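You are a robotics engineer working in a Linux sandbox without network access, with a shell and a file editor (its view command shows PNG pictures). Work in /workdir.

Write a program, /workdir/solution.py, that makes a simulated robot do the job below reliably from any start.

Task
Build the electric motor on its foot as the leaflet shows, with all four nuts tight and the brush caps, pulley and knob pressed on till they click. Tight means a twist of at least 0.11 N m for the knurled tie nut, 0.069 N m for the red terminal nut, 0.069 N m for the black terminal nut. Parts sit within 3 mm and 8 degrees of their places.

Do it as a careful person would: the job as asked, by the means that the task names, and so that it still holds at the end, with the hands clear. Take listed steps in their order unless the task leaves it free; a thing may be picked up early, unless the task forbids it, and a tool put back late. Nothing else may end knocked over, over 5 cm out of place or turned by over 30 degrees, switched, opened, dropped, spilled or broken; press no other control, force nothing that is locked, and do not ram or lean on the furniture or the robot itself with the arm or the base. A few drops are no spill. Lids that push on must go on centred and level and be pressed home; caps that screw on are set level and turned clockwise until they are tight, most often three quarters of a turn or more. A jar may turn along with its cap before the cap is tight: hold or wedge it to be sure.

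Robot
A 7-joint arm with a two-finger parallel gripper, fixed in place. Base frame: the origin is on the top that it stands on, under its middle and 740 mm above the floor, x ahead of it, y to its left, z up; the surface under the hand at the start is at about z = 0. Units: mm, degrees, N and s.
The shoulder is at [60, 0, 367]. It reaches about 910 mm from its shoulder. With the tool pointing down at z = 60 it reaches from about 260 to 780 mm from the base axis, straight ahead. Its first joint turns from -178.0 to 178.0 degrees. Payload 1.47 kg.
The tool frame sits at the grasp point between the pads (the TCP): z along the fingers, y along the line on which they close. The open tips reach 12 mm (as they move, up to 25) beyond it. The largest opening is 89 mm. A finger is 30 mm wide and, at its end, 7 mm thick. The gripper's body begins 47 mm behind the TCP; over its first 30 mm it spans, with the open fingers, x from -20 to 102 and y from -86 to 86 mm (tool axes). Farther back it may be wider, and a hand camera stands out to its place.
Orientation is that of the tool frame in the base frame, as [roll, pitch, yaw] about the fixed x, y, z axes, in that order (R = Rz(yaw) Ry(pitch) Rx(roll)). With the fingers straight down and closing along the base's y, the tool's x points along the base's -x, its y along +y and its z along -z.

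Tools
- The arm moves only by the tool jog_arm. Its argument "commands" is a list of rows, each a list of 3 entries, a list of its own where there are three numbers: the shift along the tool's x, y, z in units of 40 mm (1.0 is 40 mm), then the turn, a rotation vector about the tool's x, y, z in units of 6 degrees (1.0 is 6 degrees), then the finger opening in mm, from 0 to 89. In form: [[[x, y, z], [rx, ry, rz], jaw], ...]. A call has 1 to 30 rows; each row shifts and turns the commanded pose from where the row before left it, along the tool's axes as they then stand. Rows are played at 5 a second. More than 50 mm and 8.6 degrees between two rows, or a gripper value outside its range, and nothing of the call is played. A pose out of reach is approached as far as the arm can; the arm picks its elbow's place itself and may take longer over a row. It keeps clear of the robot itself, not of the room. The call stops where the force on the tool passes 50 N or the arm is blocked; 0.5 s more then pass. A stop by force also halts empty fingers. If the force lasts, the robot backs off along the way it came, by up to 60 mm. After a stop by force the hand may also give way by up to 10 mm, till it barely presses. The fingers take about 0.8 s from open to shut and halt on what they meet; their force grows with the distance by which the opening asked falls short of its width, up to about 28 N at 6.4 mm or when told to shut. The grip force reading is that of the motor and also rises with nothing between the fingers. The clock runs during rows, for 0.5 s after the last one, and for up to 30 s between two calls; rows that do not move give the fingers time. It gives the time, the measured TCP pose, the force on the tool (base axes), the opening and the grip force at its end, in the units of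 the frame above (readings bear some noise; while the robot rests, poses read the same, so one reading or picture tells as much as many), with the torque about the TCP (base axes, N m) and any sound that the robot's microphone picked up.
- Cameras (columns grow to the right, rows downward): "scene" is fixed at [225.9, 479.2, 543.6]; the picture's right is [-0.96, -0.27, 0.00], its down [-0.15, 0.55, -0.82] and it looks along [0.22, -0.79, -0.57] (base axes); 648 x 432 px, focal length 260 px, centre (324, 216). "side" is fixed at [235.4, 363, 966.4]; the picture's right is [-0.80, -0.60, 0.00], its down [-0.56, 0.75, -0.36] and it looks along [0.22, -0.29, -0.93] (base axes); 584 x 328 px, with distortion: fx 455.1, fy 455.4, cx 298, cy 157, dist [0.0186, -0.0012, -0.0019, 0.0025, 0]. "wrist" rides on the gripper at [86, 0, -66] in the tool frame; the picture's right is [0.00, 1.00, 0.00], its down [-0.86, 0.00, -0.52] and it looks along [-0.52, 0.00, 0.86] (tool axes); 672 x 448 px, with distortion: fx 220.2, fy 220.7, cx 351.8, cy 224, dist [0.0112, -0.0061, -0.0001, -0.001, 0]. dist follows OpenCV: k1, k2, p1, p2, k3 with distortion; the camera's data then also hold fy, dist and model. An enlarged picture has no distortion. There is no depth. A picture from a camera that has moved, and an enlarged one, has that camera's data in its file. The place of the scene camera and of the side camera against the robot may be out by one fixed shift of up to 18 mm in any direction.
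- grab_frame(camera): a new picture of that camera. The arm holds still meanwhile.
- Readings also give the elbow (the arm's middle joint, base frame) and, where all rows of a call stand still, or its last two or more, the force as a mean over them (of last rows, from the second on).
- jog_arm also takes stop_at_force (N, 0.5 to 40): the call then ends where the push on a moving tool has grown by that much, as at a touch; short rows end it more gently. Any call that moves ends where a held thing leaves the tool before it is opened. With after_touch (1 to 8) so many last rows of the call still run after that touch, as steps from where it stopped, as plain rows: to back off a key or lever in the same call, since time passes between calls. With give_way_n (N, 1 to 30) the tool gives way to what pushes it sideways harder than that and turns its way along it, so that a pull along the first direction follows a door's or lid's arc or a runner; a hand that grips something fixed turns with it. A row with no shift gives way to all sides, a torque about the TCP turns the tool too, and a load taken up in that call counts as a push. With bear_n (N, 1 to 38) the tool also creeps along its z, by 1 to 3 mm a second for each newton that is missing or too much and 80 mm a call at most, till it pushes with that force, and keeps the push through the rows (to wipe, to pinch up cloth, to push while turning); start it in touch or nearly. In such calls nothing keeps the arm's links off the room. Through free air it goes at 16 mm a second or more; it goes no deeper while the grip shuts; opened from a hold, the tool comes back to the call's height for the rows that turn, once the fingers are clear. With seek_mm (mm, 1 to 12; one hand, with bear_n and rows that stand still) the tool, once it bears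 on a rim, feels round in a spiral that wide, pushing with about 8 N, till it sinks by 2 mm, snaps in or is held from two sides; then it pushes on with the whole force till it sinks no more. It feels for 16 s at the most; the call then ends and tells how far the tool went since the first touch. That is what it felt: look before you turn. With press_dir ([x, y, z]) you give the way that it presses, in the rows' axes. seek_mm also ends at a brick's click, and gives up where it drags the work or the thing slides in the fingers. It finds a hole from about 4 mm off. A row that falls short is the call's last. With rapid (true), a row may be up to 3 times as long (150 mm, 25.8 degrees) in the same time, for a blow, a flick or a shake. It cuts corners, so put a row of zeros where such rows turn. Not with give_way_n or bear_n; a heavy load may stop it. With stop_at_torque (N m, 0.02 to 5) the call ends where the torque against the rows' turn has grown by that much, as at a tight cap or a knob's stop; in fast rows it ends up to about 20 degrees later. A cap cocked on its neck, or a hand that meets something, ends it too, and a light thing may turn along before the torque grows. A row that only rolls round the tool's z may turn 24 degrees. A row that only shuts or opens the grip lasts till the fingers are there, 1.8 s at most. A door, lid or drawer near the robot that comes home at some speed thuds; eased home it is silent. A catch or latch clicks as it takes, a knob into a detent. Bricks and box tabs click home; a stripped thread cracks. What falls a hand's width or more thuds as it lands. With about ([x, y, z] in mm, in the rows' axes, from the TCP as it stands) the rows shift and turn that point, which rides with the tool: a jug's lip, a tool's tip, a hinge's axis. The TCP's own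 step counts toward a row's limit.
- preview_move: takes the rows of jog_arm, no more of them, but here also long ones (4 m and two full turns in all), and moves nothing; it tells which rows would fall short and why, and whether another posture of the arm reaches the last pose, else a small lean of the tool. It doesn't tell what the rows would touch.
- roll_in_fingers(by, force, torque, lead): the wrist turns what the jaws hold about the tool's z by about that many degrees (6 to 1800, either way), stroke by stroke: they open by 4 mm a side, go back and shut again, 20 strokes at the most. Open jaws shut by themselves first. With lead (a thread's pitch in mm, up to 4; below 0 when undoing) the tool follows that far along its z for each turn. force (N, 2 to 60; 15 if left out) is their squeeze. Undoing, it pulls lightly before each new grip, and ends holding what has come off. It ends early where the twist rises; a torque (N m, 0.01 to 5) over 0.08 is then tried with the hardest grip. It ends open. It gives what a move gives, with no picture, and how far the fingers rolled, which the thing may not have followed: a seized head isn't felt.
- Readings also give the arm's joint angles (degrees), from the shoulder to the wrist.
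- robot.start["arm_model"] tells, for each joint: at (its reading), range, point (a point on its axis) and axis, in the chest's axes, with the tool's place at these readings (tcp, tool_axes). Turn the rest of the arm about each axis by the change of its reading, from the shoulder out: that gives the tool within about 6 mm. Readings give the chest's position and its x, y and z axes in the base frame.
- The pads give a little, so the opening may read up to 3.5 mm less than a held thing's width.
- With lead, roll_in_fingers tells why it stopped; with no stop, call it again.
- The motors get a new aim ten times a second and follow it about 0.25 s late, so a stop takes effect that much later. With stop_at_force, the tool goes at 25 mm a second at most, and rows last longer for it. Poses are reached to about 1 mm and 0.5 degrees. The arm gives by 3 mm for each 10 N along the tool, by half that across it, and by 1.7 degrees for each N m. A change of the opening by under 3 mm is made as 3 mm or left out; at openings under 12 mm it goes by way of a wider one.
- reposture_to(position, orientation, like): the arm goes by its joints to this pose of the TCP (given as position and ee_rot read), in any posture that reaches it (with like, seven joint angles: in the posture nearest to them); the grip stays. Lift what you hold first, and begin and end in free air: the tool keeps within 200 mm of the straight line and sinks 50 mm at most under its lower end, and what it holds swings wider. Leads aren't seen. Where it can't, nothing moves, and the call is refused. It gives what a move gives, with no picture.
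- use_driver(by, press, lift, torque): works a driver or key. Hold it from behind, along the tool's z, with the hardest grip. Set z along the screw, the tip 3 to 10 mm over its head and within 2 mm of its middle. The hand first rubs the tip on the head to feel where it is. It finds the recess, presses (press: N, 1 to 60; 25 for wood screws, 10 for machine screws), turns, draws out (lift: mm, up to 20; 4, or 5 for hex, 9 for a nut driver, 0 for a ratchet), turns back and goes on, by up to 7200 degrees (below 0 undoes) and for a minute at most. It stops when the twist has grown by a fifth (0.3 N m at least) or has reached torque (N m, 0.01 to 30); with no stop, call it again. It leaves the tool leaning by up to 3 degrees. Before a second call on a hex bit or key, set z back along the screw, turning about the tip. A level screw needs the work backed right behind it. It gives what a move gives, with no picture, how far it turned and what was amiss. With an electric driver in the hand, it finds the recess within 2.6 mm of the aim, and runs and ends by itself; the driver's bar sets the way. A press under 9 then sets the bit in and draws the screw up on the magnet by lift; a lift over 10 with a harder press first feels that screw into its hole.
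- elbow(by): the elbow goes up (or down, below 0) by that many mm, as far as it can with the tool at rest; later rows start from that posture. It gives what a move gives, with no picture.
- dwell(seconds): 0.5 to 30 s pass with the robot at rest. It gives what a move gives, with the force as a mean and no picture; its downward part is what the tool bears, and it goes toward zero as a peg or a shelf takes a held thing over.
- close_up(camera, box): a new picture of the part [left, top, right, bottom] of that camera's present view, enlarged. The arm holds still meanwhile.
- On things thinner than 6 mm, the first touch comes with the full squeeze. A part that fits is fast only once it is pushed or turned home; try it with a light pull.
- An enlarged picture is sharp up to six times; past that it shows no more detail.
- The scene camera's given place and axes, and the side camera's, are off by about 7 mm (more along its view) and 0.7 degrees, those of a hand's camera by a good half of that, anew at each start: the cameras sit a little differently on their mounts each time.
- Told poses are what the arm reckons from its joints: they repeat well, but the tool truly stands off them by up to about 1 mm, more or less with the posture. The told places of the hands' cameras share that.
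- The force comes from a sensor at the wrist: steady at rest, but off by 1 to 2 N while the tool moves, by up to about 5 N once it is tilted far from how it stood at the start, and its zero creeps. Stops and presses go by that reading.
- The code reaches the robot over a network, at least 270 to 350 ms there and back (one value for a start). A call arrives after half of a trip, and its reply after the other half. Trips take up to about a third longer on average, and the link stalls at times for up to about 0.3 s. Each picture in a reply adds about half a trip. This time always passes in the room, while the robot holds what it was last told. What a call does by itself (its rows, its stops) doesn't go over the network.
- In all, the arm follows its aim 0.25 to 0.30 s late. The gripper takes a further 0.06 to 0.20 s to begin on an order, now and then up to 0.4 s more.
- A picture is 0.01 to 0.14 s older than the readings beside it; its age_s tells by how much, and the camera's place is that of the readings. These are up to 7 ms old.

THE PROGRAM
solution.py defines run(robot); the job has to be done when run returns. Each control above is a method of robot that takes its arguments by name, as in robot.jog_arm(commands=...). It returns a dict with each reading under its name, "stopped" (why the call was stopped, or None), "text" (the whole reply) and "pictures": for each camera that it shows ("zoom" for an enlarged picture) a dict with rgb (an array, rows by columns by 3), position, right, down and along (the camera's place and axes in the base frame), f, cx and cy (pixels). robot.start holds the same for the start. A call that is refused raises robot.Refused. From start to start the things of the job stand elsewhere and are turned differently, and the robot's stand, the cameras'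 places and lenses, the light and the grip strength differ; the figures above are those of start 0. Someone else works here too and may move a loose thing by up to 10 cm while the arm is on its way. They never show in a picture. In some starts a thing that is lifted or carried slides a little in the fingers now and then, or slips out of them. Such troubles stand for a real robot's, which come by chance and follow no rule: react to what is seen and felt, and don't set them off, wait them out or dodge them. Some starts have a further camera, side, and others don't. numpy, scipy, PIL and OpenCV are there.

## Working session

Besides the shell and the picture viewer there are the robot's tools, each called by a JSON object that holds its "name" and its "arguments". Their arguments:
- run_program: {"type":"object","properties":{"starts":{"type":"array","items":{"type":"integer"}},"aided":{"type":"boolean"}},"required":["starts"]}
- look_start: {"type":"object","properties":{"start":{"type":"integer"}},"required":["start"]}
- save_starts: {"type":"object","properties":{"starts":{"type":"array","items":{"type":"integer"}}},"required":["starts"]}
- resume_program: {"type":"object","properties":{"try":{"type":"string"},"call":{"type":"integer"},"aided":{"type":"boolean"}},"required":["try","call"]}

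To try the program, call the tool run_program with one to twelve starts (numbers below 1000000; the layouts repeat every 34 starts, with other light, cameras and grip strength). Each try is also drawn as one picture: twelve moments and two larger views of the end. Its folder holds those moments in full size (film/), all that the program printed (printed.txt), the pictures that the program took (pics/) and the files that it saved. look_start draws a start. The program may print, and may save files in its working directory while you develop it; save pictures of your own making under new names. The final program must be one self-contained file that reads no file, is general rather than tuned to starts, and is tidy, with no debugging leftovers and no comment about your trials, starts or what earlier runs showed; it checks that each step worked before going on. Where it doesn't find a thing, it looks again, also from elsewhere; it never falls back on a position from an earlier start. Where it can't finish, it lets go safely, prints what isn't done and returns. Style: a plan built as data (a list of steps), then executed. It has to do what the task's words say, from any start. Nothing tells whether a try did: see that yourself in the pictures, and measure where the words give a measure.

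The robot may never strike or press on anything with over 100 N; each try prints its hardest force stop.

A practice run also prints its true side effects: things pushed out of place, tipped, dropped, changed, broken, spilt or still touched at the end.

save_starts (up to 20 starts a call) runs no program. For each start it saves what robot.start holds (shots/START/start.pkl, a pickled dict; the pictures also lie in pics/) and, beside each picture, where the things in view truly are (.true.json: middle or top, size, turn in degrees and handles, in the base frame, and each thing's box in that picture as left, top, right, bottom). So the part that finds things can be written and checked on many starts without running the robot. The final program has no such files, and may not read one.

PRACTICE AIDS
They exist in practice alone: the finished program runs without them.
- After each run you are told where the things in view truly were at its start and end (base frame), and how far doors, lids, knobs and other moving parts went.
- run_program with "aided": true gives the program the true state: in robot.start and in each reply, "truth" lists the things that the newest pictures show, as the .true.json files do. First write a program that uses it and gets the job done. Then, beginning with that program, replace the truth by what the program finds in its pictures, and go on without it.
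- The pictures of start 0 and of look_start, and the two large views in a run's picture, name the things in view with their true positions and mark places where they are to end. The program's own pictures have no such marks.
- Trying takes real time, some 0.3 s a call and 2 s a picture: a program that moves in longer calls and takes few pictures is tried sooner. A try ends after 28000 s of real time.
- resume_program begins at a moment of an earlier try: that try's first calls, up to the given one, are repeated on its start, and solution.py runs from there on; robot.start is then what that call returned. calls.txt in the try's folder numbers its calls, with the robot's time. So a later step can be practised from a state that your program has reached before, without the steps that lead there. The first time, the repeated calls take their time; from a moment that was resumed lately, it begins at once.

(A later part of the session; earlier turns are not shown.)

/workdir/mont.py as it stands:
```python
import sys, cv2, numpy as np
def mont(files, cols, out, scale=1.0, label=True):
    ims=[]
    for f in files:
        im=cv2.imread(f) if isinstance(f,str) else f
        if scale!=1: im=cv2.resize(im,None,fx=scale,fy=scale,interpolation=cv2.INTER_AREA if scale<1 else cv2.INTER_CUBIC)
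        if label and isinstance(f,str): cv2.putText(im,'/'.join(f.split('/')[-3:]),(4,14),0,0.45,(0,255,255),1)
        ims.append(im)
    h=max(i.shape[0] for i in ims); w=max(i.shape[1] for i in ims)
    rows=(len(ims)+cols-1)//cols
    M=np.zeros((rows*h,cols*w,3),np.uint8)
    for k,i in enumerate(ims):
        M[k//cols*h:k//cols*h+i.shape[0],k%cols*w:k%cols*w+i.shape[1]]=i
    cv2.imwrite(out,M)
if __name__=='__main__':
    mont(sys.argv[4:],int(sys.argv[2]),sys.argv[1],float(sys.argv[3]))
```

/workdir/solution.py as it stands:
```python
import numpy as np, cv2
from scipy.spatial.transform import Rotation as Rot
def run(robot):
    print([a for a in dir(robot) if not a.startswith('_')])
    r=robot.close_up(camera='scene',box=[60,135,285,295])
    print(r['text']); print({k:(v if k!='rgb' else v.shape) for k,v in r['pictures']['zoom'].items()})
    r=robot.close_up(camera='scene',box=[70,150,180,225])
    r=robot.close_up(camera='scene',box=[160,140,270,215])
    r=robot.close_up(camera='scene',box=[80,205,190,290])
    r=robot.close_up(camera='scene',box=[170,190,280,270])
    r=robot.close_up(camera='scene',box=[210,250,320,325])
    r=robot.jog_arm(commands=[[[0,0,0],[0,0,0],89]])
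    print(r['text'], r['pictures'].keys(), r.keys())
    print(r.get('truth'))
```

View /workdir/v/a.png

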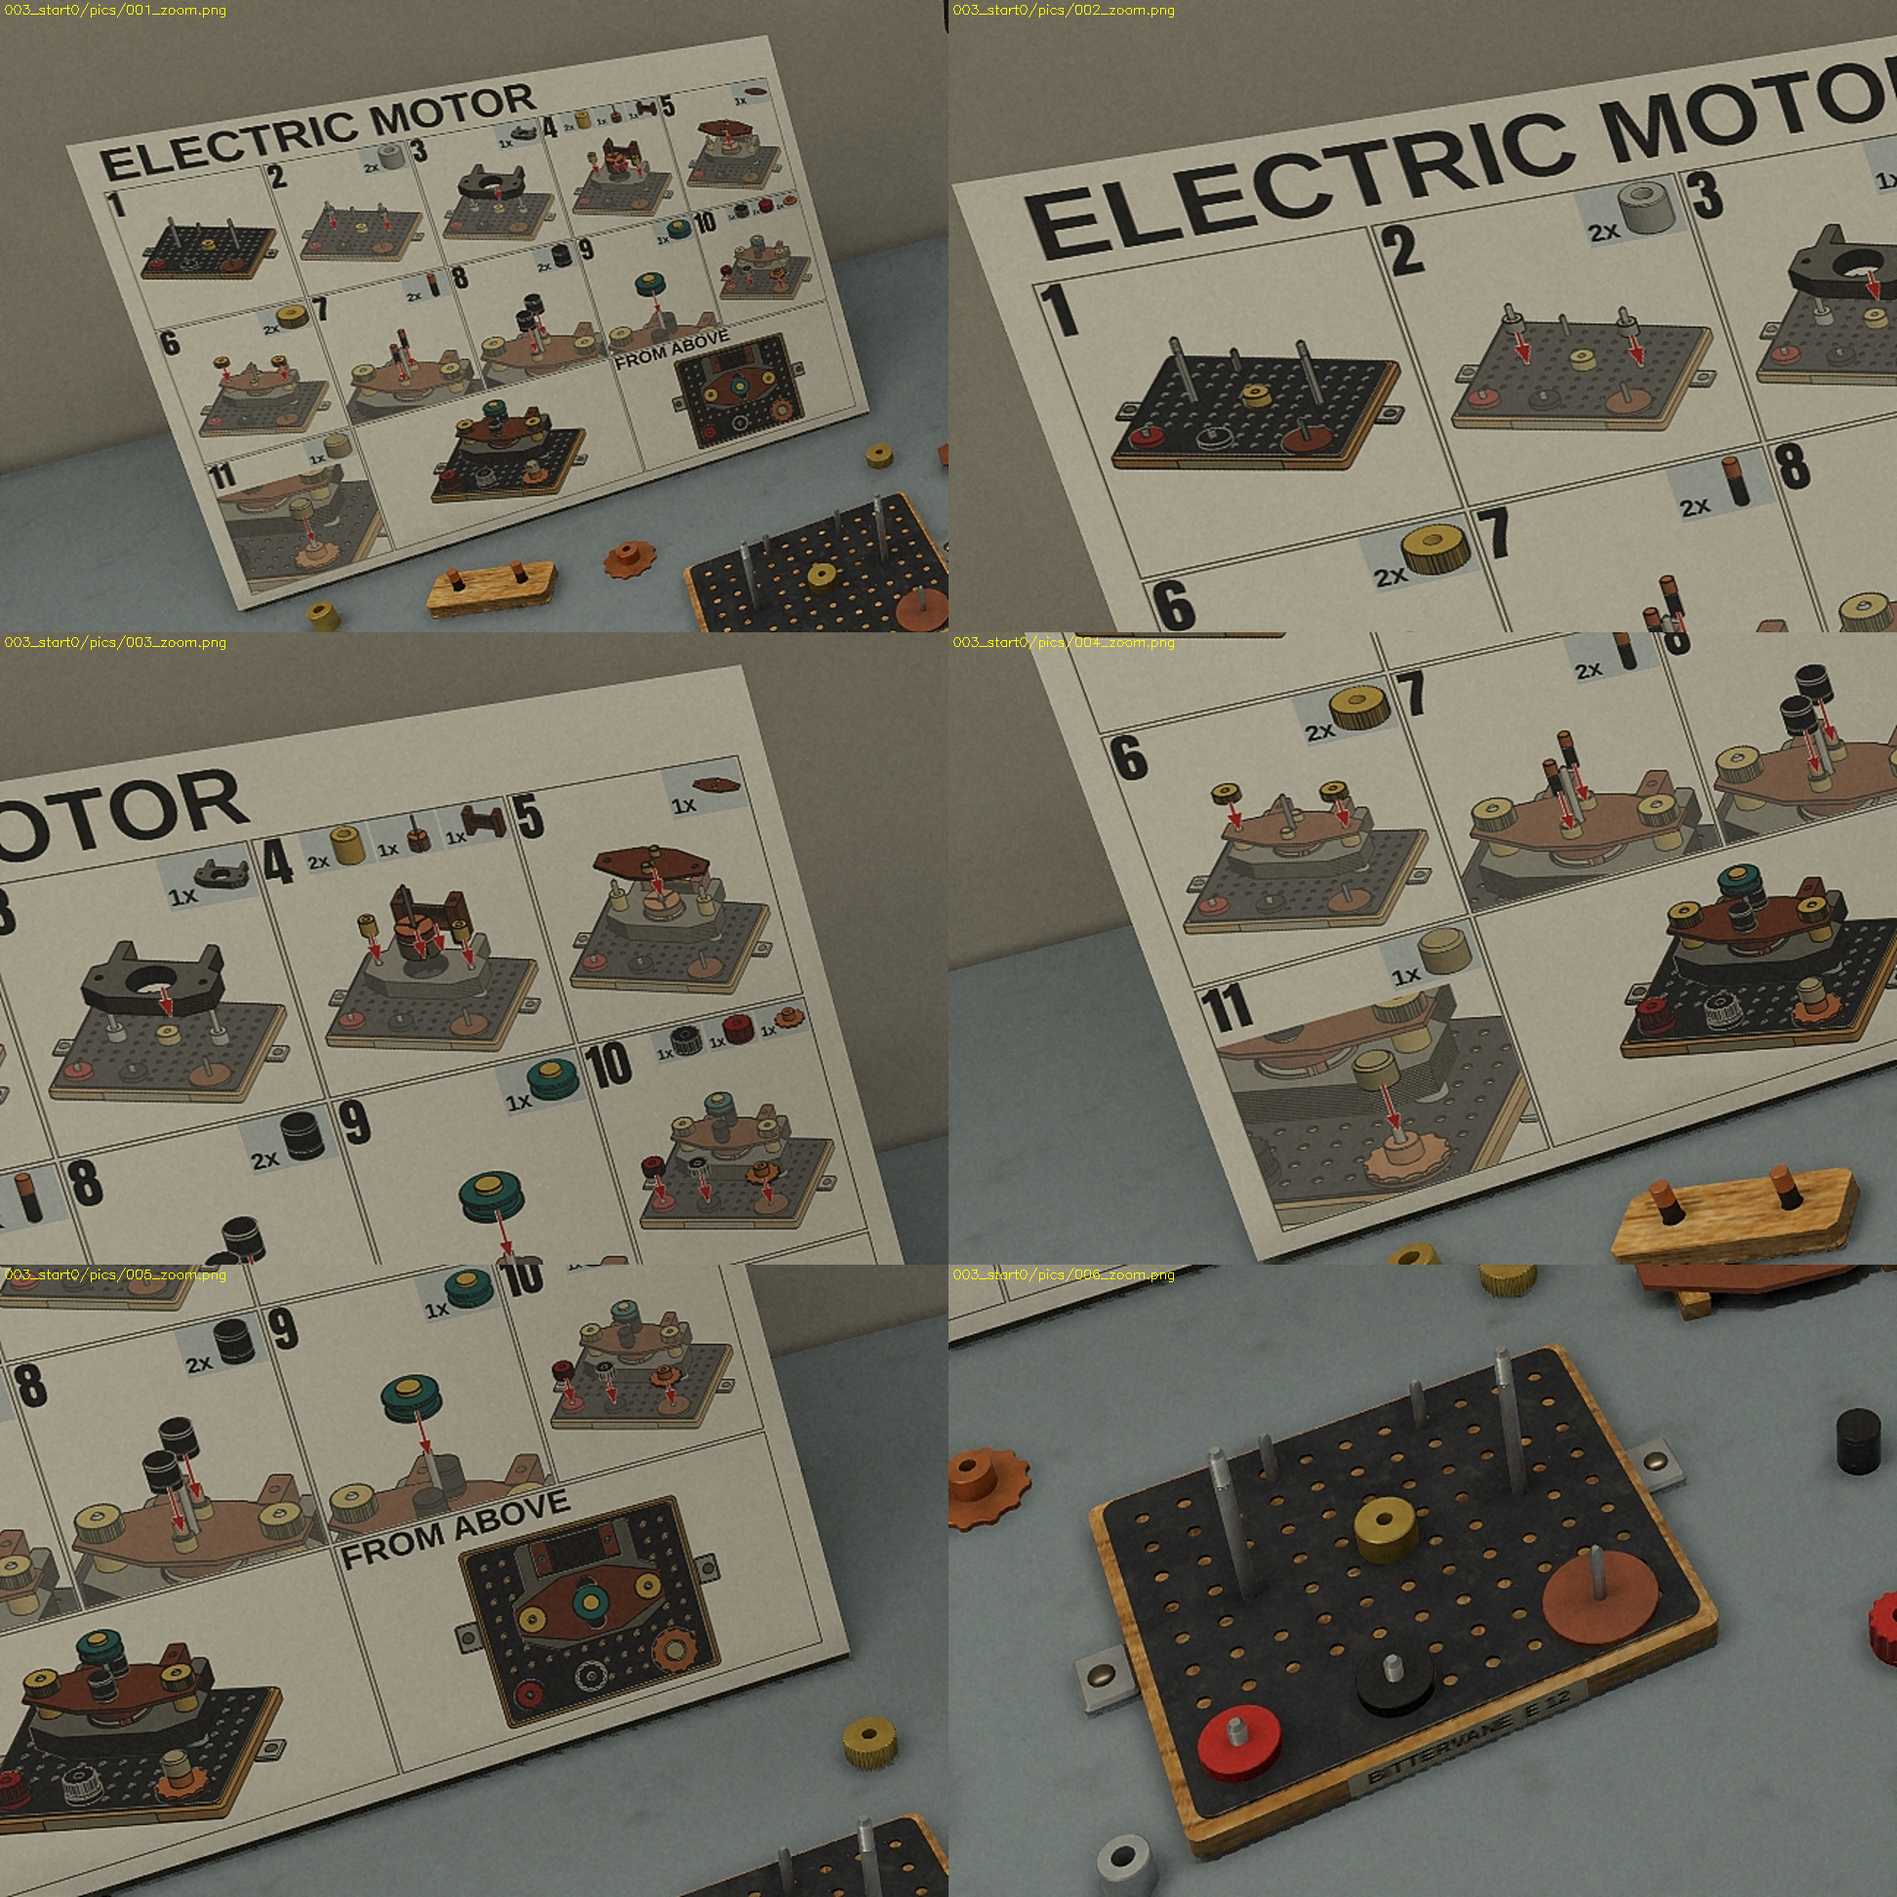

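View /workdir/runs/003_start0/film.png

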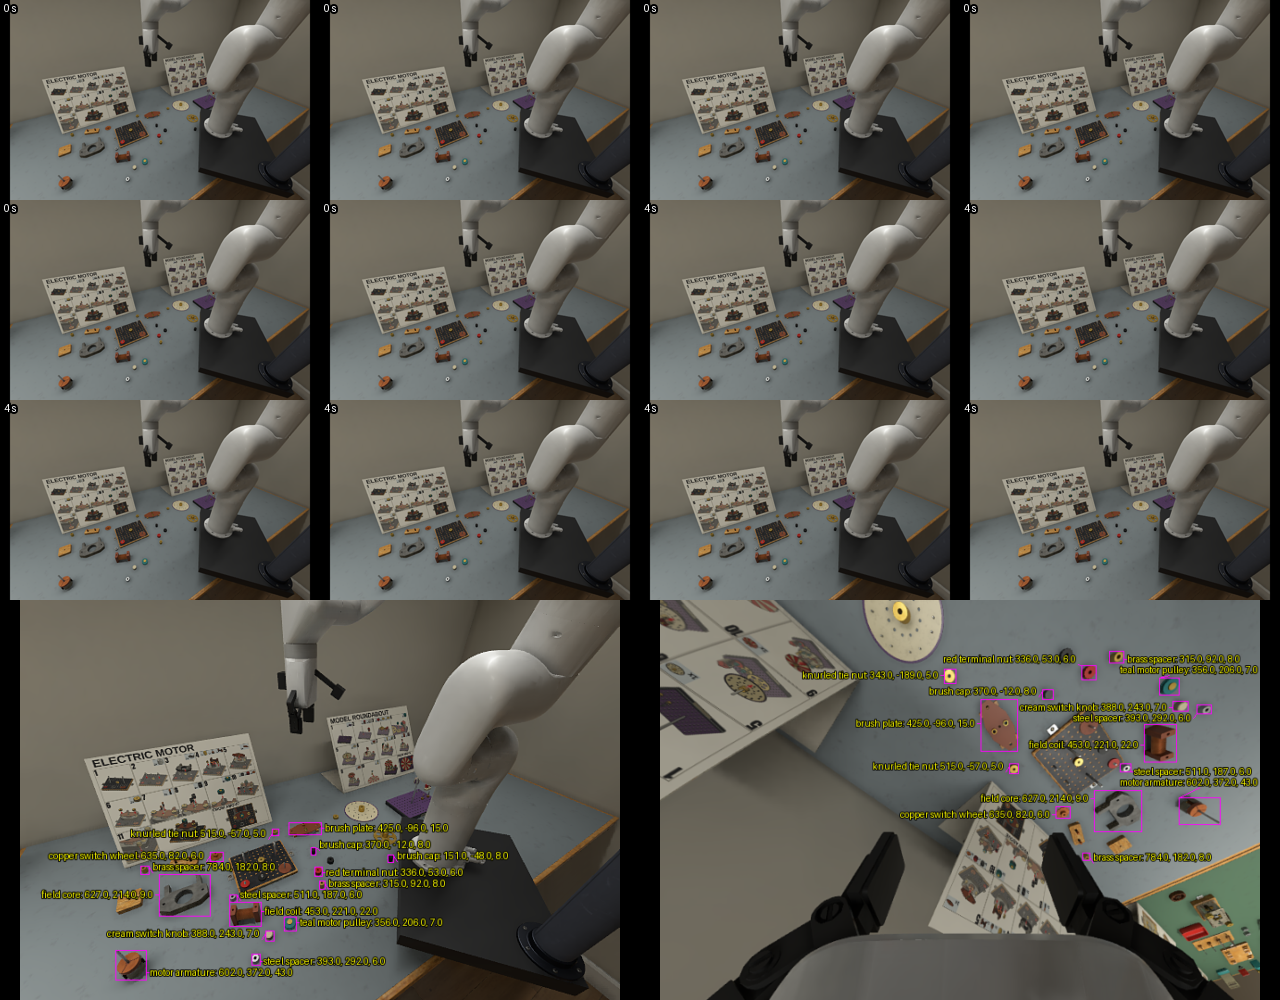

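```bash
cd /workdir; python3 - <<'E'
import json,pickle,glob,numpy as np,collections
allsz=collections.defaultdict(set)
for s in range(34):
    d=pickle.load(open(f'shots/{s}/start.pkl','rb'))
    names={}
    for f in glob.glob(f'shots/{s}/pics/*.true.json'):
        for t in json.load(open(f))['things']:
            names[(t['name'],tuple(t['centre']))]=t
            allsz[t['name']].add((tuple(t['size']),tuple(t['foot_top_z']),t['tilt']))
    rs=sorted((round(np.hypot(*k[1][:2])),k[0]) for k in names)
    az=[np.degrees(np.arctan2(k[1][1],k[1][0])) for k in names]
    print(s,rs[:2],rs[-2:],round(min(az)),round(max(az)))
for k,v in allsz.items(): print(k,v)
E
cat shots/1/pics/000_scene.true.json | head -c 3000
```

```text
0 [(158, 'brush cap'), (328, 'brass spacer')] [(708, 'motor armature'), (805, 'brass spacer')] -29 37
1 [(179, 'steel spacer'), (235, 'carbon brush')] [(730, 'brush cap'), (745, 'brush cap')] -87 -1
2 [(379, 'motor armature'), (397, 'cream switch knob')] [(796, 'brush plate'), (818, 'brush cap')] -43 24
3 [(369, 'knurled tie nut'), (381, 'brush cap')] [(750, 'brass spacer'), (851, 'brass spacer')] 19 81
4 [(271, 'field coil'), (284, 'motor armature')] [(705, 'brush cap'), (816, 'teal motor pulley')] 8 89
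5 [(166, 'brush cap'), (265, 'red terminal nut')] [(726, 'motor armature'), (753, 'cream switch knob')] -25 35
6 [(303, 'field coil'), (367, 'brass spacer')] [(840, 'brush cap'), (846, 'brush cap')] 5 73
7 [(275, 'brass spacer'), (280, 'brass spacer')] [(782, 'brush cap'), (810, 'teal motor pulley')] -6 67
8 [(252, 'field coil'), (328, 'steel spacer')] [(774, 'copper switch wheel'), (844, 'knurled tie nut')] 2 65
9 [(294, 'brass spacer'), (357, 'motor armature')] [(670, 'teal motor pulley'), (747, 'brush plate')] 2 43
10 [(304, 'teal motor pulley'), (311, 'brush plate')] [(672, 'carbon brush'), (710, 'carbon brush')] -28 40
11 [(238, 'brass spacer'), (351, 'brass spacer')] [(745, 'teal motor pulley'), (785, 'brush plate')] 4 62
12 [(265, 'steel spacer'), (332, 'field coil')] [(652, 'brush plate'), (792, 'knurled tie nut')] -46 26
13 [(219, 'brass spacer'), (262, 'motor armature')] [(586, 'brush cap'), (639, 'brush plate')] -2 75
14 [(279, 'field coil'), (344, 'cream switch knob')] [(736, 'brush plate'), (765, 'knurled tie nut')] 4 79
15 [(293, 'field coil'), (298, 'steel spacer')] [(731, 'brush cap'), (761, 'brush plate')] 11 73
16 [(231, 'brush cap'), (299, 'knurled tie nut')] [(736, 'steel spacer'), (881, 'motor armature')] 1 48
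17 [(198, 'copper switch wheel'), (227, 'red terminal nut')] [(770, 'brass spacer'), (845, 'motor armature')] -24 43
18 [(318, 'steel spacer'), (324, 'motor armature')] [(760, 'brush plate'), (811, 'brush cap')] 7 74
19 [(291, 'field core'), (351, 'field coil')] [(832, 'red terminal nut'), (840, 'brush cap')] 17 70
20 [(260, 'field coil'), (261, 'brass spacer')] [(751, 'brush cap'), (783, 'brush cap')] 5 90
21 [(348, 'motor armature'), (366, 'field core')] [(757, 'knurled tie nut'), (784, 'knurled tie nut')] 8 55
22 [(248, 'field coil'), (323, 'motor armature')] [(819, 'brush cap'), (872, 'copper switch wheel')] 6 63
23 [(204, 'brass spacer'), (300, 'field coil')] [(732, 'knurled tie nut'), (770, 'brush cap')] 2 80
24 [(245, 'steel spacer'), (325, 'field coil')] [(725, 'brush plate'), (754, 'knurled tie nut')] 12 65
25 [(355, 'brush cap'), (366, 'copper switch wheel')] [(755, 'carbon brush'), (855, 'brass spacer')] -16 39
26 [(225, 'red terminal nut'), (310, 'brush plate')] [(793, 'cream switch knob'), (874, 'motor armature')] -29 34
27 [(213, 'cream switch knob'), (265, 'motor armature')] [(810, 'knurled tie nut'), (846, 'brush cap')] -82 -38
28 [(229, 'copper switch wheel'), (271, 'knurled tie nut')] [(676, 'steel spacer'), (817, 'brass spacer')] 5 81
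29 [(210, 'brush cap'), (318, 'brush cap')] [(733, 'carbon brush'), (876, 'motor armature')] -65 -3
30 [(341, 'steel spacer'), (387, 'field coil')] [(820, 'knurled tie nut'), (881, 'brush cap')] 9 67
31 [(200, 'copper switch wheel'), (256, 'red terminal nut')] [(739, 'brass spacer'), (838, 'field coil')] -14 34
32 [(224, 'cream switch knob'), (305, 'field core')] [(708, 'brush cap'), (717, 'brush plate')] -86 -11
33 [(207, 'brass spacer'), (286, 'motor armature')] [(681, 'teal motor pulley'), (719, 'brush cap')] -7 82
steel spacer {((14.0, 14.0, 12.0), (0.0, 12.0), 0)}
brass spacer {((14.0, 14.0, 16.0), (0.0, 16.0), 0)}
field core {((104.0, 80.0, 18.0), (0.0, 18.0), 0)}
field coil {((59.0, 24.0, 43.0), (0.0, 43.0), 0)}
motor armature {((36.0, 36.0, 86.0), (-11.0, 84.0), 33), ((36.0, 36.0, 86.0), (0.0, 86.0), 0), ((36.0, 36.0, 86.0), (-3.0, 38.0), 90)}
brush plate {((106.0, 48.0, 11.0), (9.0, 20.0), 0)}
copper switch wheel {((33.0, 33.0, 12.0), (0.0, 12.0), 0)}
knurled tie nut {((20.0, 20.0, 10.0), (0.0, 10.0), 0)}
brush cap {((14.0, 14.0, 16.0), (0.0, 17.0), 0)}
teal motor pulley {((26.0, 26.0, 13.0), (0.0, 13.0), 0)}
cream switch knob {((16.0, 16.0, 13.0), (0.0, 13.0), 0)}
red terminal nut {((20.0, 20.0, 12.0), (0.0, 12.0), 0)}
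carbon brush {((6.0, 6.0, 24.0), (4.0, 28.0), 0)}
{"time_s": 0.0, "things": [{"name": "steel spacer", "centre": [585.0, -324.0, 6.0], "size": [14.0, 14.0, 12.0], "yaw": -114.0, "tilt": 0, "foot_top_z": [0.0, 12.0], "box": [491, 256, 501, 264]}, {"name": "brass spacer", "centre": [384.0, -284.0, 8.0], "size": [14.0, 14.0, 16.0], "yaw": 133.0, "tilt": 0, "foot_top_z": [0.0, 16.0], "box": [392, 240, 400, 248]}, {"name": "steel spacer", "centre": [171.0, -52.0, 6.0], "size": [14.0, 14.0, 12.0], "yaw": -8.0, "tilt": 0, "foot_top_z": [0.0, 12.0], "box": [295, 159, 301, 166]}, {"name": "brass spacer", "centre": [317.0, -285.0, 8.0], "size": [14.0, 14.0, 16.0], "yaw": 41.0, "tilt": 0, "foot_top_z": [0.0, 16.0], "box": [360, 241, 368, 250]}, {"name": "field core", "centre": [11.0, -242.0, 9.0], "size": [104.0, 80.0, 18.0], "yaw": -54.0, "tilt": 0, "foot_top_z": [0.0, 18.0], "box": [199, 207, 249, 257]}, {"name": "field coil", "centre": [232.0, -297.0, 22.0], "size": [59.0, 24.0, 43.0], "yaw": -62.0, "tilt": 0, "foot_top_z": [0.0, 43.0], "box": [312, 232, 337, 267]}, {"name": "motor armature", "centre": [308.0, -223.0, 43.0], "size": [36.0, 36.0, 86.0], "yaw": -175.0, "tilt": 0, "foot_top_z": [0.0, 86.0], "box": [349, 201, 367, 226]}, {"name": "brush plate", "centre": [625.0, -123.0, 15.0], "size": [106.0, 48.0, 11.0], "yaw": 2.0, "tilt": 0, "foot_top_z": [9.0, 20.0], "box": [461, 170, 507, 188]}, {"name": "carbon brush", "centre": [201.0, -122.0, 16.0], "size": [6.0, 6.0, 24.0], "yaw": 22.0, "tilt": 0, "foot_top_z": [4.0, 28.0]}, {"name": "carbon brush", "centre": [236.0, -107.0, 16.0], "size": [6.0, 6.0, 24.0], "yaw": 22.0, "tilt": 0, "foot_top_z": [4.0, 28.0]}, {"name": "copper switch wheel", "centre": [460.0, -58.0, 6.0], "size": [33.0, 33.0, 12.0], "yaw": -58.0, "tilt": 0, "foot_top_z":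 [0.0, 12.0], "box": [404, 157, 417, 168]}, {"name": "knurled tie nut", "centre": [397.0, -63.0, 5.0], "size": [20.0, 20.0, 10.0], "yaw": 41.0, "tilt": 0, "foot_top_z": [0.0, 10.0], "box": [382, 159, 391, 168]}, {"name": "knurled tie nut", "centre": [622.0, -288.0, 5.0], "size": [20.0, 20.0, 10.0], "yaw": -18.0, "tilt": 0, "foot_top_z": [0.0, 10.0], "box": [501, 238, 513, 248]}, {"name": "brush cap", "centre": [709.0, -229.0, 8.0], "size": [14.0, 14.0, 16.0], "yaw": 166.0, "tilt": 0, "foot_top_z": [0.0, 17.0], "box": [531, 212, 543, 221]}, {"name": "brush cap", "centre": [723.0, -102.0, 8.0], "size": [14.0, 14.0, 16.0], "yaw": 39.0, "tilt": 0, "foot_top_z": [0.0, 17.0], "box": [515, 167, 526, 176]}, {"name": "teal motor pulley", "centre": [640.0, -6.0, 7.0], "size": [26.0, 26.0, 13.0], "yaw": 95.0, "tilt": 0, "foot_top_z": [0.0, 13.0], "box": [468, 139, 480, 149]}]}
```

{"name": "look_start", "arguments": {"start": 1}}

```text
time: 0.0
position: [256.2, -273.8, 301.5]
ee_rot: [180.0, 0.0, 179.9]
contact_force: [0.0, 0.0, 0.0]
ft_torque: [0.0, 0.0, 0.0]
finger_gap: 88.9
gripper_force: 0.0
joint angles: [-59.1, -24.5, 4.4, 145.0, 2.1, 59.5, 123.9]
elbow: [25.0, 66.0, 655.0]
chest position: [-0.0, -0.1, 367.0]
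chest axes: [[1.0, -0.0004, 0.0], [0.0004, 1.0, 0.0], [0.0, 0.0, 1.0]]
pictures: runs/004_start1/pics/000_scene.png, runs/004_start1/pics/000_wrist.png, runs/004_start1/pics/000_side.png
```

```bash
cd /workdir; python3 - <<'E'
import json,pickle,glob,numpy as np,collections
for s in range(34):
    for f in glob.glob(f'shots/{s}/pics/*side.true.json'):
        for t in json.load(open(f))['things']:
            if t['name']=='motor armature': print(s,t)
E
python3 mont.py v/a.png 3 1.1 $(for i in 1 2 3 4 5 6 7 8 9 10 11 12; do echo shots/$i/pics/000_side.png; done)
```

```text
0 {'name': 'motor armature', 'centre': [602.0, 372.0, 43.0], 'size': [36.0, 36.0, 86.0], 'yaw': 165.0, 'tilt': 0, 'foot_top_z': [0.0, 86.0], 'box': [140, 218, 160, 237]}
1 {'name': 'motor armature', 'centre': [308.0, -223.0, 43.0], 'size': [36.0, 36.0, 86.0], 'yaw': -175.0, 'tilt': 0, 'foot_top_z': [0.0, 86.0], 'box': [282, 144, 294, 165]}
2 {'name': 'motor armature', 'centre': [378.0, 21.0, 43.0], 'size': [36.0, 36.0, 86.0], 'yaw': -22.0, 'tilt': 0, 'foot_top_z': [0.0, 86.0], 'box': [171, 212, 188, 229]}
3 {'name': 'motor armature', 'centre': [391.0, 423.0, 43.0], 'size': [36.0, 36.0, 86.0], 'yaw': -105.0, 'tilt': 0, 'foot_top_z': [0.0, 86.0], 'box': [219, 119, 235, 140]}
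4 {'name': 'motor armature', 'centre': [214.0, 186.0, 43.0], 'size': [36.0, 36.0, 86.0], 'yaw': 28.0, 'tilt': 0, 'foot_top_z': [0.0, 86.0], 'box': [244, 167, 260, 187]}
5 {'name': 'motor armature', 'centre': [653.0, 318.0, 43.0], 'size': [36.0, 36.0, 86.0], 'yaw': -123.0, 'tilt': 0, 'foot_top_z': [0.0, 86.0], 'box': [167, 219, 185, 236]}
6 {'name': 'motor armature', 'centre': [391.0, 314.0, 37.0], 'size': [36.0, 36.0, 86.0], 'yaw': 156.0, 'tilt': 33, 'foot_top_z': [-11.0, 84.0], 'box': [340, 134, 356, 170]}
7 {'name': 'motor armature', 'centre': [362.0, 40.0, 43.0], 'size': [36.0, 36.0, 86.0], 'yaw': 21.0, 'tilt': 0, 'foot_top_z': [0.0, 86.0], 'box': [227, 205, 243, 221]}
8 {'name': 'motor armature', 'centre': [273.0, 482.0, 43.0], 'size': [36.0, 36.0, 86.0], 'yaw': 47.0, 'tilt': 0, 'foot_top_z': [0.0, 86.0], 'box': [439, 191, 459, 207]}
9 {'name': 'motor armature', 'centre': [328.0, 141.0, 43.0], 'size': [36.0, 36.0, 86.0], 'yaw': 62.0, 'tilt': 0, 'foot_top_z': [0.0, 86.0], 'box': [247, 216, 263, 235]}
10 {'name': 'motor armature', 'centre': [435.0, 277.0, 43.0], 'size': [36.0, 36.0, 86.0], 'yaw': -106.0, 'tilt': 0, 'foot_top_z': [0.0, 86.0], 'box': [303, 202, 322, 236]}
11 {'name': 'motor armature', 'centre': [317.0, 289.0, 43.0], 'size': [36.0, 36.0, 86.0], 'yaw': -162.0, 'tilt': 0, 'foot_top_z': [0.0, 86.0], 'box': [201, 171, 218, 188]}
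12 {'name': 'motor armature', 'centre': [343.0, 171.0, 43.0], 'size': [36.0, 36.0, 86.0], 'yaw': -44.0, 'tilt': 0, 'foot_top_z': [0.0, 86.0], 'box': [137, 156, 155, 174]}
13 {'name': 'motor armature', 'centre': [211.0, 156.0, 43.0], 'size': [36.0, 36.0, 86.0], 'yaw': 3.0, 'tilt': 0, 'foot_top_z': [0.0, 86.0], 'box': [236, 142, 251, 167]}
14 {'name': 'motor armature', 'centre': [112.0, 465.0, 43.0], 'size': [36.0, 36.0, 86.0], 'yaw': -139.0, 'tilt': 0, 'foot_top_z': [0.0, 86.0], 'box': [185, 104, 201, 126]}
15 {'name': 'motor armature', 'centre': [333.0, 207.0, 43.0], 'size': [36.0, 36.0, 86.0], 'yaw': -122.0, 'tilt': 0, 'foot_top_z': [0.0, 86.0], 'box': [225, 168, 242, 200]}
16 {'name': 'motor armature', 'centre': [850.0, 231.0, 43.0], 'size': [36.0, 36.0, 86.0], 'yaw': -116.0, 'tilt': 0, 'foot_top_z': [0.0, 86.0], 'box': [111, 153, 130, 182]}
17 {'name': 'motor armature', 'centre': [796.0, 285.0, 43.0], 'size': [36.0, 36.0, 86.0], 'yaw': 142.0, 'tilt': 0, 'foot_top_z': [0.0, 86.0], 'box': [161, 181, 180, 208]}
18 {'name': 'motor armature', 'centre': [184.0, 267.0, 43.0], 'size': [36.0, 36.0, 86.0], 'yaw': 22.0, 'tilt': 0, 'foot_top_z': [0.0, 86.0], 'box': [215, 124, 230, 154]}
19 {'name': 'motor armature', 'centre': [404.0, 317.0, 43.0], 'size': [36.0, 36.0, 86.0], 'yaw': -103.0, 'tilt': 0, 'foot_top_z': [0.0, 86.0], 'box': [297, 143, 313, 162]}
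20 {'name': 'motor armature', 'centre': [340.0, 419.0, 18.0], 'size': [36.0, 36.0, 86.0], 'yaw': -2.0, 'tilt': 90, 'foot_top_z': [-3.0, 38.0], 'box': [214, 122, 241, 145]}
21 {'name': 'motor armature', 'centre': [344.0, 52.0, 43.0], 'size': [36.0, 36.0, 86.0], 'yaw': 8.0, 'tilt': 0, 'foot_top_z': [0.0, 86.0], 'box': [210, 180, 228, 214]}
22 {'name': 'motor armature', 'centre': [258.0, 194.0, 43.0], 'size': [36.0, 36.0, 86.0], 'yaw': -12.0, 'tilt': 0, 'foot_top_z': [0.0, 86.0], 'box': [270, 141, 284, 164]}
23 {'name': 'motor armature', 'centre': [65.0, 384.0, 43.0], 'size': [36.0, 36.0, 86.0], 'yaw': 83.0, 'tilt': 0, 'foot_top_z': [0.0, 86.0], 'box': [344, 78, 356, 105]}
24 {'name': 'motor armature', 'centre': [378.0, 196.0, 43.0], 'size': [36.0, 36.0, 86.0], 'yaw': 14.0, 'tilt': 0, 'foot_top_z': [0.0, 86.0], 'box': [292, 154, 309, 188]}
25 {'name': 'motor armature', 'centre': [449.0, 240.0, 43.0], 'size': [36.0, 36.0, 86.0], 'yaw': 78.0, 'tilt': 0, 'foot_top_z': [0.0, 86.0], 'box': [304, 182, 322, 216]}
26 {'name': 'motor armature', 'centre': [844.0, 227.0, 43.0], 'size': [36.0, 36.0, 86.0], 'yaw': 66.0, 'tilt': 0, 'foot_top_z': [0.0, 86.0], 'box': [423, 255, 442, 272]}
27 {'name': 'motor armature', 'centre': [203.0, -170.0, 43.0], 'size': [36.0, 36.0, 86.0], 'yaw': 40.0, 'tilt': 0, 'foot_top_z': [0.0, 86.0], 'box': [188, 217, 207, 234]}
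28 {'name': 'motor armature', 'centre': [234.0, 495.0, 43.0], 'size': [36.0, 36.0, 86.0], 'yaw': -44.0, 'tilt': 0, 'foot_top_z': [0.0, 86.0], 'box': [332, 177, 345, 192]}
29 {'name': 'motor armature', 'centre': [758.0, -439.0, 43.0], 'size': [36.0, 36.0, 86.0], 'yaw': -108.0, 'tilt': 0, 'foot_top_z': [0.0, 86.0], 'box': [110, 265, 136, 302]}
30 {'name': 'motor armature', 'centre': [391.0, 437.0, 43.0], 'size': [36.0, 36.0, 86.0], 'yaw': 1.0, 'tilt': 0, 'foot_top_z': [0.0, 86.0], 'box': [270, 103, 285, 123]}
31 {'name': 'motor armature', 'centre': [449.0, 301.0, 43.0], 'size': [36.0, 36.0, 86.0], 'yaw': -13.0, 'tilt': 0, 'foot_top_z': [0.0, 86.0], 'box': [266, 219, 283, 237]}
32 {'name': 'motor armature', 'centre': [345.0, -70.0, 43.0], 'size': [36.0, 36.0, 86.0], 'yaw': -61.0, 'tilt': 0, 'foot_top_z': [0.0, 86.0], 'box': [285, 46, 297, 71]}
33 {'name': 'motor armature', 'centre': [284.0, 33.0, 43.0], 'size': [36.0, 36.0, 86.0], 'yaw': -149.0, 'tilt': 0, 'foot_top_z': [0.0, 86.0], 'box': [193, 141, 212, 175]}
```

View /workdir/v/a.png

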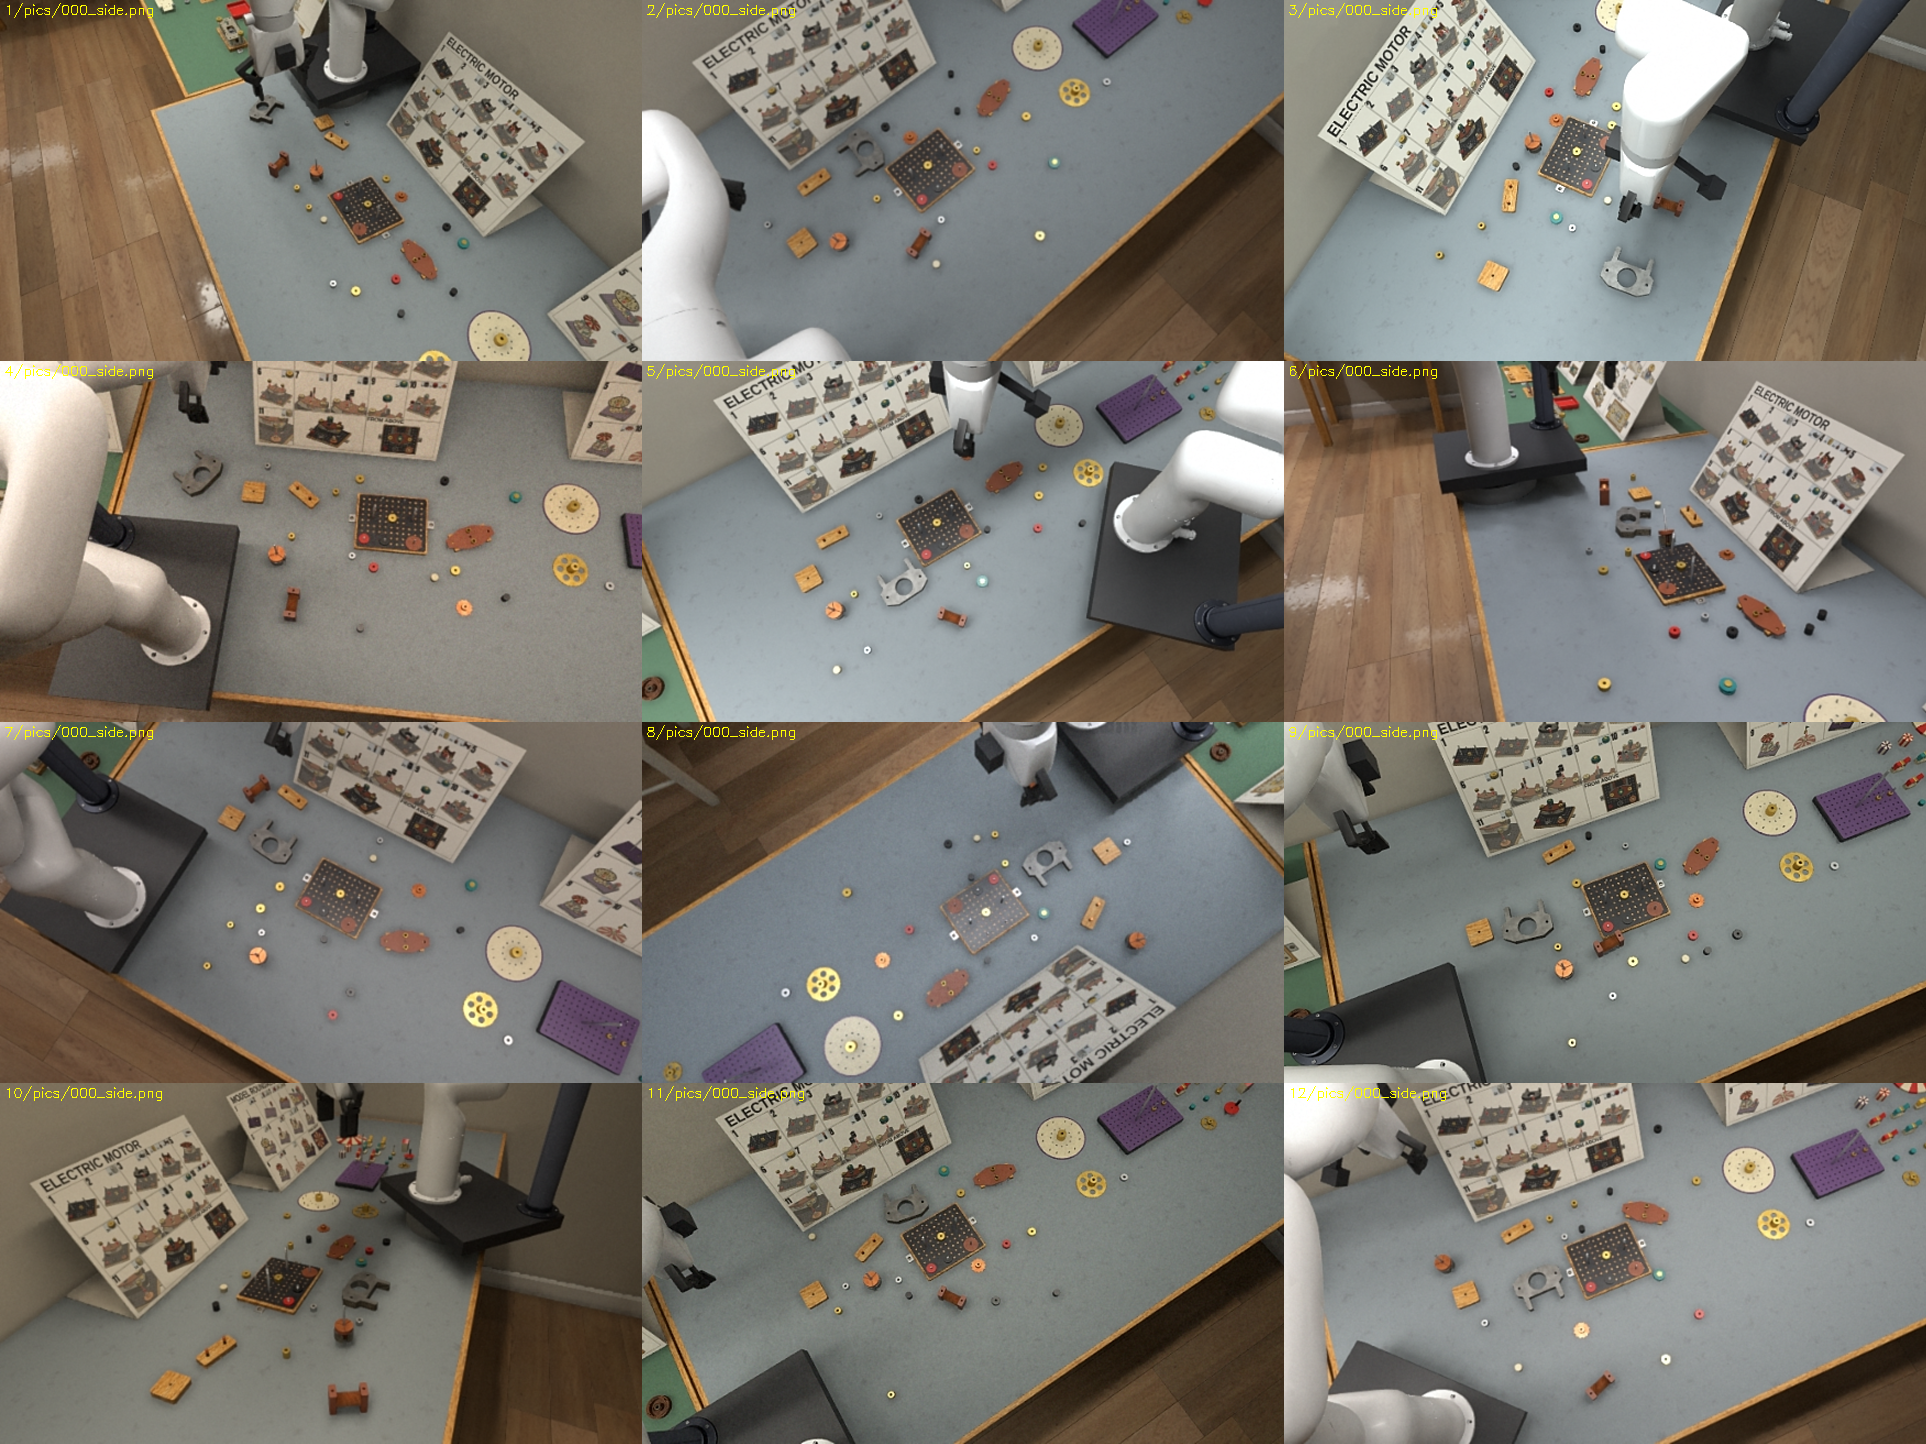

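```bash
cd /workdir; mkdir -p dev; cat > dev/x0.py <<'E'
import numpy as np, cv2, pickle, time
from scipy.spatial.transform import Rotation as Rot

def rpy(e): return Rot.from_euler('xyz', e, degrees=True).as_matrix()
def Rz(a): return Rot.from_euler('z', a, degrees=True).as_matrix()
def Ry(a): return Rot.from_euler('y', a, degrees=True).as_matrix()
def down(yaw): return Rz(yaw) @ np.diag([1., -1., -1.])   # tool x at azimuth yaw

class X:
    def __init__(s, robot):
        s.r = robot; s.log=[]; s.take(robot.start); s.jaw = 89
        s.cp, s.cR = s.p.copy(), s.R.copy()
    def take(s, r):
        if 'position' in r:
            s.p = np.array(r['position'], float); s.R = rpy(r['ee_rot']); s.last = r
        return r
    def go(s, p, R=None, jaw=None, step=40, **k):
        R = s.R if R is None else R
        if jaw is not None: s.jaw = jaw
        p = np.array(p, float)
        rv = Rot.from_matrix(s.R.T @ R).as_rotvec()
        n = int(max(1, np.ceil(np.linalg.norm(p - s.p) / step), np.ceil(np.degrees(np.linalg.norm(rv)) / 8)))
        rows = []; Rc = s.R.copy(); d = (p - s.p) / n
        for i in range(n):
            rows.append([list(Rc.T @ d / 40), list(np.degrees(rv) / n / 6), s.jaw])
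            Rc = Rc @ Rot.from_rotvec(rv / n).as_matrix()
        for i in range(0, n, 30):
            r = s.take(s.r.jog_arm(commands=rows[i:i + 30], **k))
        print('go', np.round(p, 1), 'err', np.round(s.p - p, 2), np.round(np.degrees(Rot.from_matrix(R.T @ s.R).as_rotvec()), 2), r['joint angles'], r['stopped'], r['time'], r['finger_gap'])
        return r
    def shot(s, tag, pt=None, zoom=6, cam='wrist'):
        if pt is None:
            r = s.r.grab_frame(camera=cam); pic = r['pictures'][cam]
        else:
            W, H = 672, 448
            q = s.R.T @ (np.array(pt) - s.p) - np.array([86, 0, -66])
            c = np.array([[0, 1, 0], [-.855, 0, -.518], [-.518, 0, .855]]) @ q
            u, v = 351.8 + 220.2 * c[0] / c[2], 224 + 220.7 * c[1] / c[2]
            w, h = W / zoom / 2, H / zoom / 2
            u = min(max(u, w), W - w); v = min(max(v, h), H - h)
            r = s.r.close_up(camera=cam, box=[u - w, v - h, u + w, v + h]); pic = r['pictures']['zoom']
        s.log.append(dict(tag=tag, pic=pic, p=s.p.copy(), R=s.R.copy(), q=s.last['joint angles'], truth=r.get('truth'), gap=s.last['finger_gap']))
        return r
    def save(s): pickle.dump(s.log, open('log.pkl', 'wb'))
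E
cat dev/x0.py > solution.py; cat >> solution.py <<'E'
def run(robot):
    x=X(robot)
    t0=time.time()
    foot=np.array([490.,80,15])
    x.go([440,0,300],down(180)); x.go([440,0,300],down(180))
    r=robot.reposture_to(position=[480,80,250],orientation=[180,0,40],like=[10,0,0,70,0,70,-30]); x.take(r); print(r['text'])
    r=x.shot('f'); print(r['text'], r.keys())
    for yaw in (50,140,-40,-110):
        R=down(yaw)
        x.go([490,80,110],R); x.go([490,80,110],R)
        x.shot('f'); x.shot('z',foot,2.2); 
    print(time.time()-t0)
    x.go([490,80,150],R,jaw=0);x.go([490,80,150],R,jaw=0); x.shot('closed');x.shot('closedz',x.p+R[:,2]*15,3)
    r=robot.close_up(camera='scene',box=[210,150,320,225])
    x.go([490,80,150],R,jaw=30);x.go([490,80,150],R,jaw=30); x.shot('30')
    x.save()
E
```

```text
(no output)
```

{"name": "run_program", "arguments": {"starts": [0]}}

```text
start 0: the program ran to its end; ended at 35 s after 28 calls; force stops 0; side effects: none; picture: runs/005_start0/film.png
truly, at the start (base frame, mm): steel spacer middle [511.0, 187.0, 6.0], turned -116.0 degrees; brass spacer middle [315.0, 92.0, 8.0], turned 31.0 degrees; steel spacer middle [393.0, 292.0, 6.0], turned 119.0 degrees; brass spacer middle [784.0, 182.0, 8.0], turned 110.0 degrees; field core middle [627.0, 214.0, 9.0], turned -136.0 degrees; field coil middle [453.0, 221.0, 22.0], turned -155.0 degrees; motor armature middle [602.0, 372.0, 43.0], turned 165.0 degrees; brush plate middle [425.0, -96.0, 15.0], turned -143.0 degrees; copper switch wheel middle [635.0, 82.0, 6.0], turned 75.0 degrees; knurled tie nut middle [515.0, -57.0, 5.0], turned -95.0 degrees; knurled tie nut middle [343.0, -189.0, 5.0], turned -62.0 degrees; brush cap middle [370.0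, -12.0, 8.0], turned 119.0 degrees; brush cap middle [151.0, -48.0, 8.0], turned -77.0 degrees; teal motor pulley middle [356.0, 206.0, 7.0], turned 145.0 degrees; cream switch knob middle [388.0, 243.0, 7.0], turned 17.0 degrees; red terminal nut middle [336.0, 53.0, 6.0], turned 26.0 degrees
truly, at the end (base frame, mm): steel spacer middle [511.0, 187.0, 6.0], turned -116.0 degrees; brass spacer middle [315.0, 92.0, 8.0], turned 31.0 degrees; steel spacer middle [393.0, 292.0, 6.0], turned 119.0 degrees; brass spacer middle [784.0, 182.0, 8.0], turned 110.0 degrees; field core middle [627.0, 214.0, 9.0], turned -136.0 degrees; field coil middle [453.0, 221.0, 22.0], turned -155.0 degrees; motor armature middle [602.0, 372.0, 43.0], turned 165.0 degrees; brush plate middle [425.0, -96.0, 15.0], turned -143.0 degrees; carbon brush middle [717.0, 141.0, 16.0], turned -153.0 degrees; carbon brush middle [683.0, 124.0, 16.0], turned -153.0 degrees; copper switch wheel middle [635.0, 82.0, 6.0], turned 75.0 degrees; knurled tie nut middle [515.0, -57.0, 5.0], turned -95.0 degrees; knurled tie nut middle [343.0, -189.0, 5.0], turned -62.0 degrees; brush cap middle [370.0, -12.0, 8.0], turned 119.0 degrees; brush cap middle [151.0, -48.0, 8.0], turned -77.0 degrees; teal motor pulley middle [356.0, 206.0, 7.0], turned 145.0 degrees
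go [440.   0. 300.] err [ 0.1  1.  -0.5] [ 0.2 -0.1  0. ] [-42.0, -20.1, 39.4, 137.2, 14.5, 59.3, 168.2] None 1.5 88.8
go [440.   0. 300.] err [-0.7 -0.8  0.8] [ 0.  -0.1  0.1] [-42.0, -20.3, 39.0, 137.3, 14.7, 59.6, 167.7] None 2.5 88.8
time: 7.4
position: [479.9, 80.2, 249.8]
ee_rot: [-179.9, -0.1, 40.0]
contact_force: [0.0, 0.1, 0.4]
ft_torque: [-0.02, -0.01, 0.01]
finger_gap: 88.8
gripper_force: 0.1
joint angles: [2.5, -2.2, 8.2, 132.9, 0.5, 49.2, -29.6]
elbow: [100.1, 9.1, 662.0]
chest position: [0.2, 0.1, 367.1]
chest axes: [[1.0, 0.0, 0.0], [0.0, 1.0, 0.0], [0.0, 0.0, 1.0]]
taken dict_keys(['stopped', 'text', 'taken', 'pictures'])
go [490.  80. 110.] err [ 0.6 -0.1  0.9] [-0.2 -0.3 -0. ] [3.1, 18.1, 7.1, 135.5, -5.6, 26.8, -35.2] None 9.5 88.8
go [490.  80. 110.] err [-0.1 -0.4 -0.4] [0.2 0.  0. ] [2.5, 18.2, 7.5, 135.7, -4.9, 26.5, -36.0] None 10.5 88.8
go [490.  80. 110.] err [-1.  -0.5 -0.5] [-0.4 -0.1 -0.1] [-15.2, 19.6, 23.9, 135.9, -17.3, 26.7, -117.1] None 14.6 88.8
go [490.  80. 110.] err [ 0.  -0.1 -0.4] [-0.   0.1  0.1] [-15.0, 19.9, 23.9, 135.2, -17.2, 27.6, -117.0] None 15.7 88.8
go [490.  80. 110.] err [ 0.9 -0.3 -0.5] [-0.2 -0.1 -0. ] [18.9, 18.4, -7.9, 135.3, 5.4, 26.8, 46.6] None 22.0 88.8
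go [490.  80. 110.] err [-1.2  0.4  0. ] [ 0.1  0.2 -0.2] [19.0, 17.9, -7.8, 136.1, 5.3, 26.1, 46.6] None 23.0 88.8
go [490.  80. 110.] err [ 0.6 -0.4  0.4] [-0.1 -0.1  0.2] [31.9, 19.3, -20.2, 135.3, 14.7, 27.3, 110.0] None 26.5 88.8
go [490.  80. 110.] err [ 0.3  0.8 -0.5] [0.2 0.3 0.1] [32.6, 19.5, -20.5, 135.4, 14.0, 27.0, 110.7] None 27.6 88.8
8.058397054672241
go [490.  80. 150.] err [-1.  -0.6  0.3] [-0.2 -0.1 -0.1] [34.1, 12.7, -23.2, 135.5, 9.4, 33.2, 113.5] None 29.7 15.2
go [490.  80. 150.] err [ 0.7 -0.4  0. ] [-0.1 -0.1 -0.2] [34.0, 12.9, -23.1, 135.2, 9.5, 33.2, 113.2] None 30.7 0.0
go [490.  80. 150.] err [0.1 0.5 0. ] [0.2 0.3 0.3] [34.6, 12.9, -23.3, 135.3, 8.7, 33.1, 114.7] None 33.6 30.0
go [490.  80. 150.] err [ 0.4 -0.2  0. ] [-0.1 -0.1 -0.2] [34.0, 12.9, -23.1, 135.3, 9.5, 33.2, 113.2] None 34.7 30.0
```

```bash
cd /workdir; ls runs/005_start0/ runs/005_start0/pics; python3 mont.py v/a.png 3 0.95 runs/005_start0/pics/00[1-9]*.png runs/005_start0/pics/01*.png
```

```text
runs/005_start0/:
calls.txt
film
film.png
log.pkl
pics
printed.txt
solution.py

runs/005_start0/pics:
000_scene.json
000_scene.png
000_side.json
000_side.png
000_wrist.json
000_wrist.png
005_wrist.json
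005_wrist.png
008_wrist.json
008_wrist.png
009_zoom.json
009_zoom.png
013_wrist.json
013_wrist.png
014_zoom.json
014_zoom.png
018_wrist.json
018_wrist.png
019_zoom.json
019_zoom.png
023_wrist.json
023_wrist.png
024_zoom.json
024_zoom.png
027_wrist.json
027_wrist.png
028_zoom.json
028_zoom.png
029_zoom.json
029_zoom.png
033_wrist.json
033_wrist.png
```

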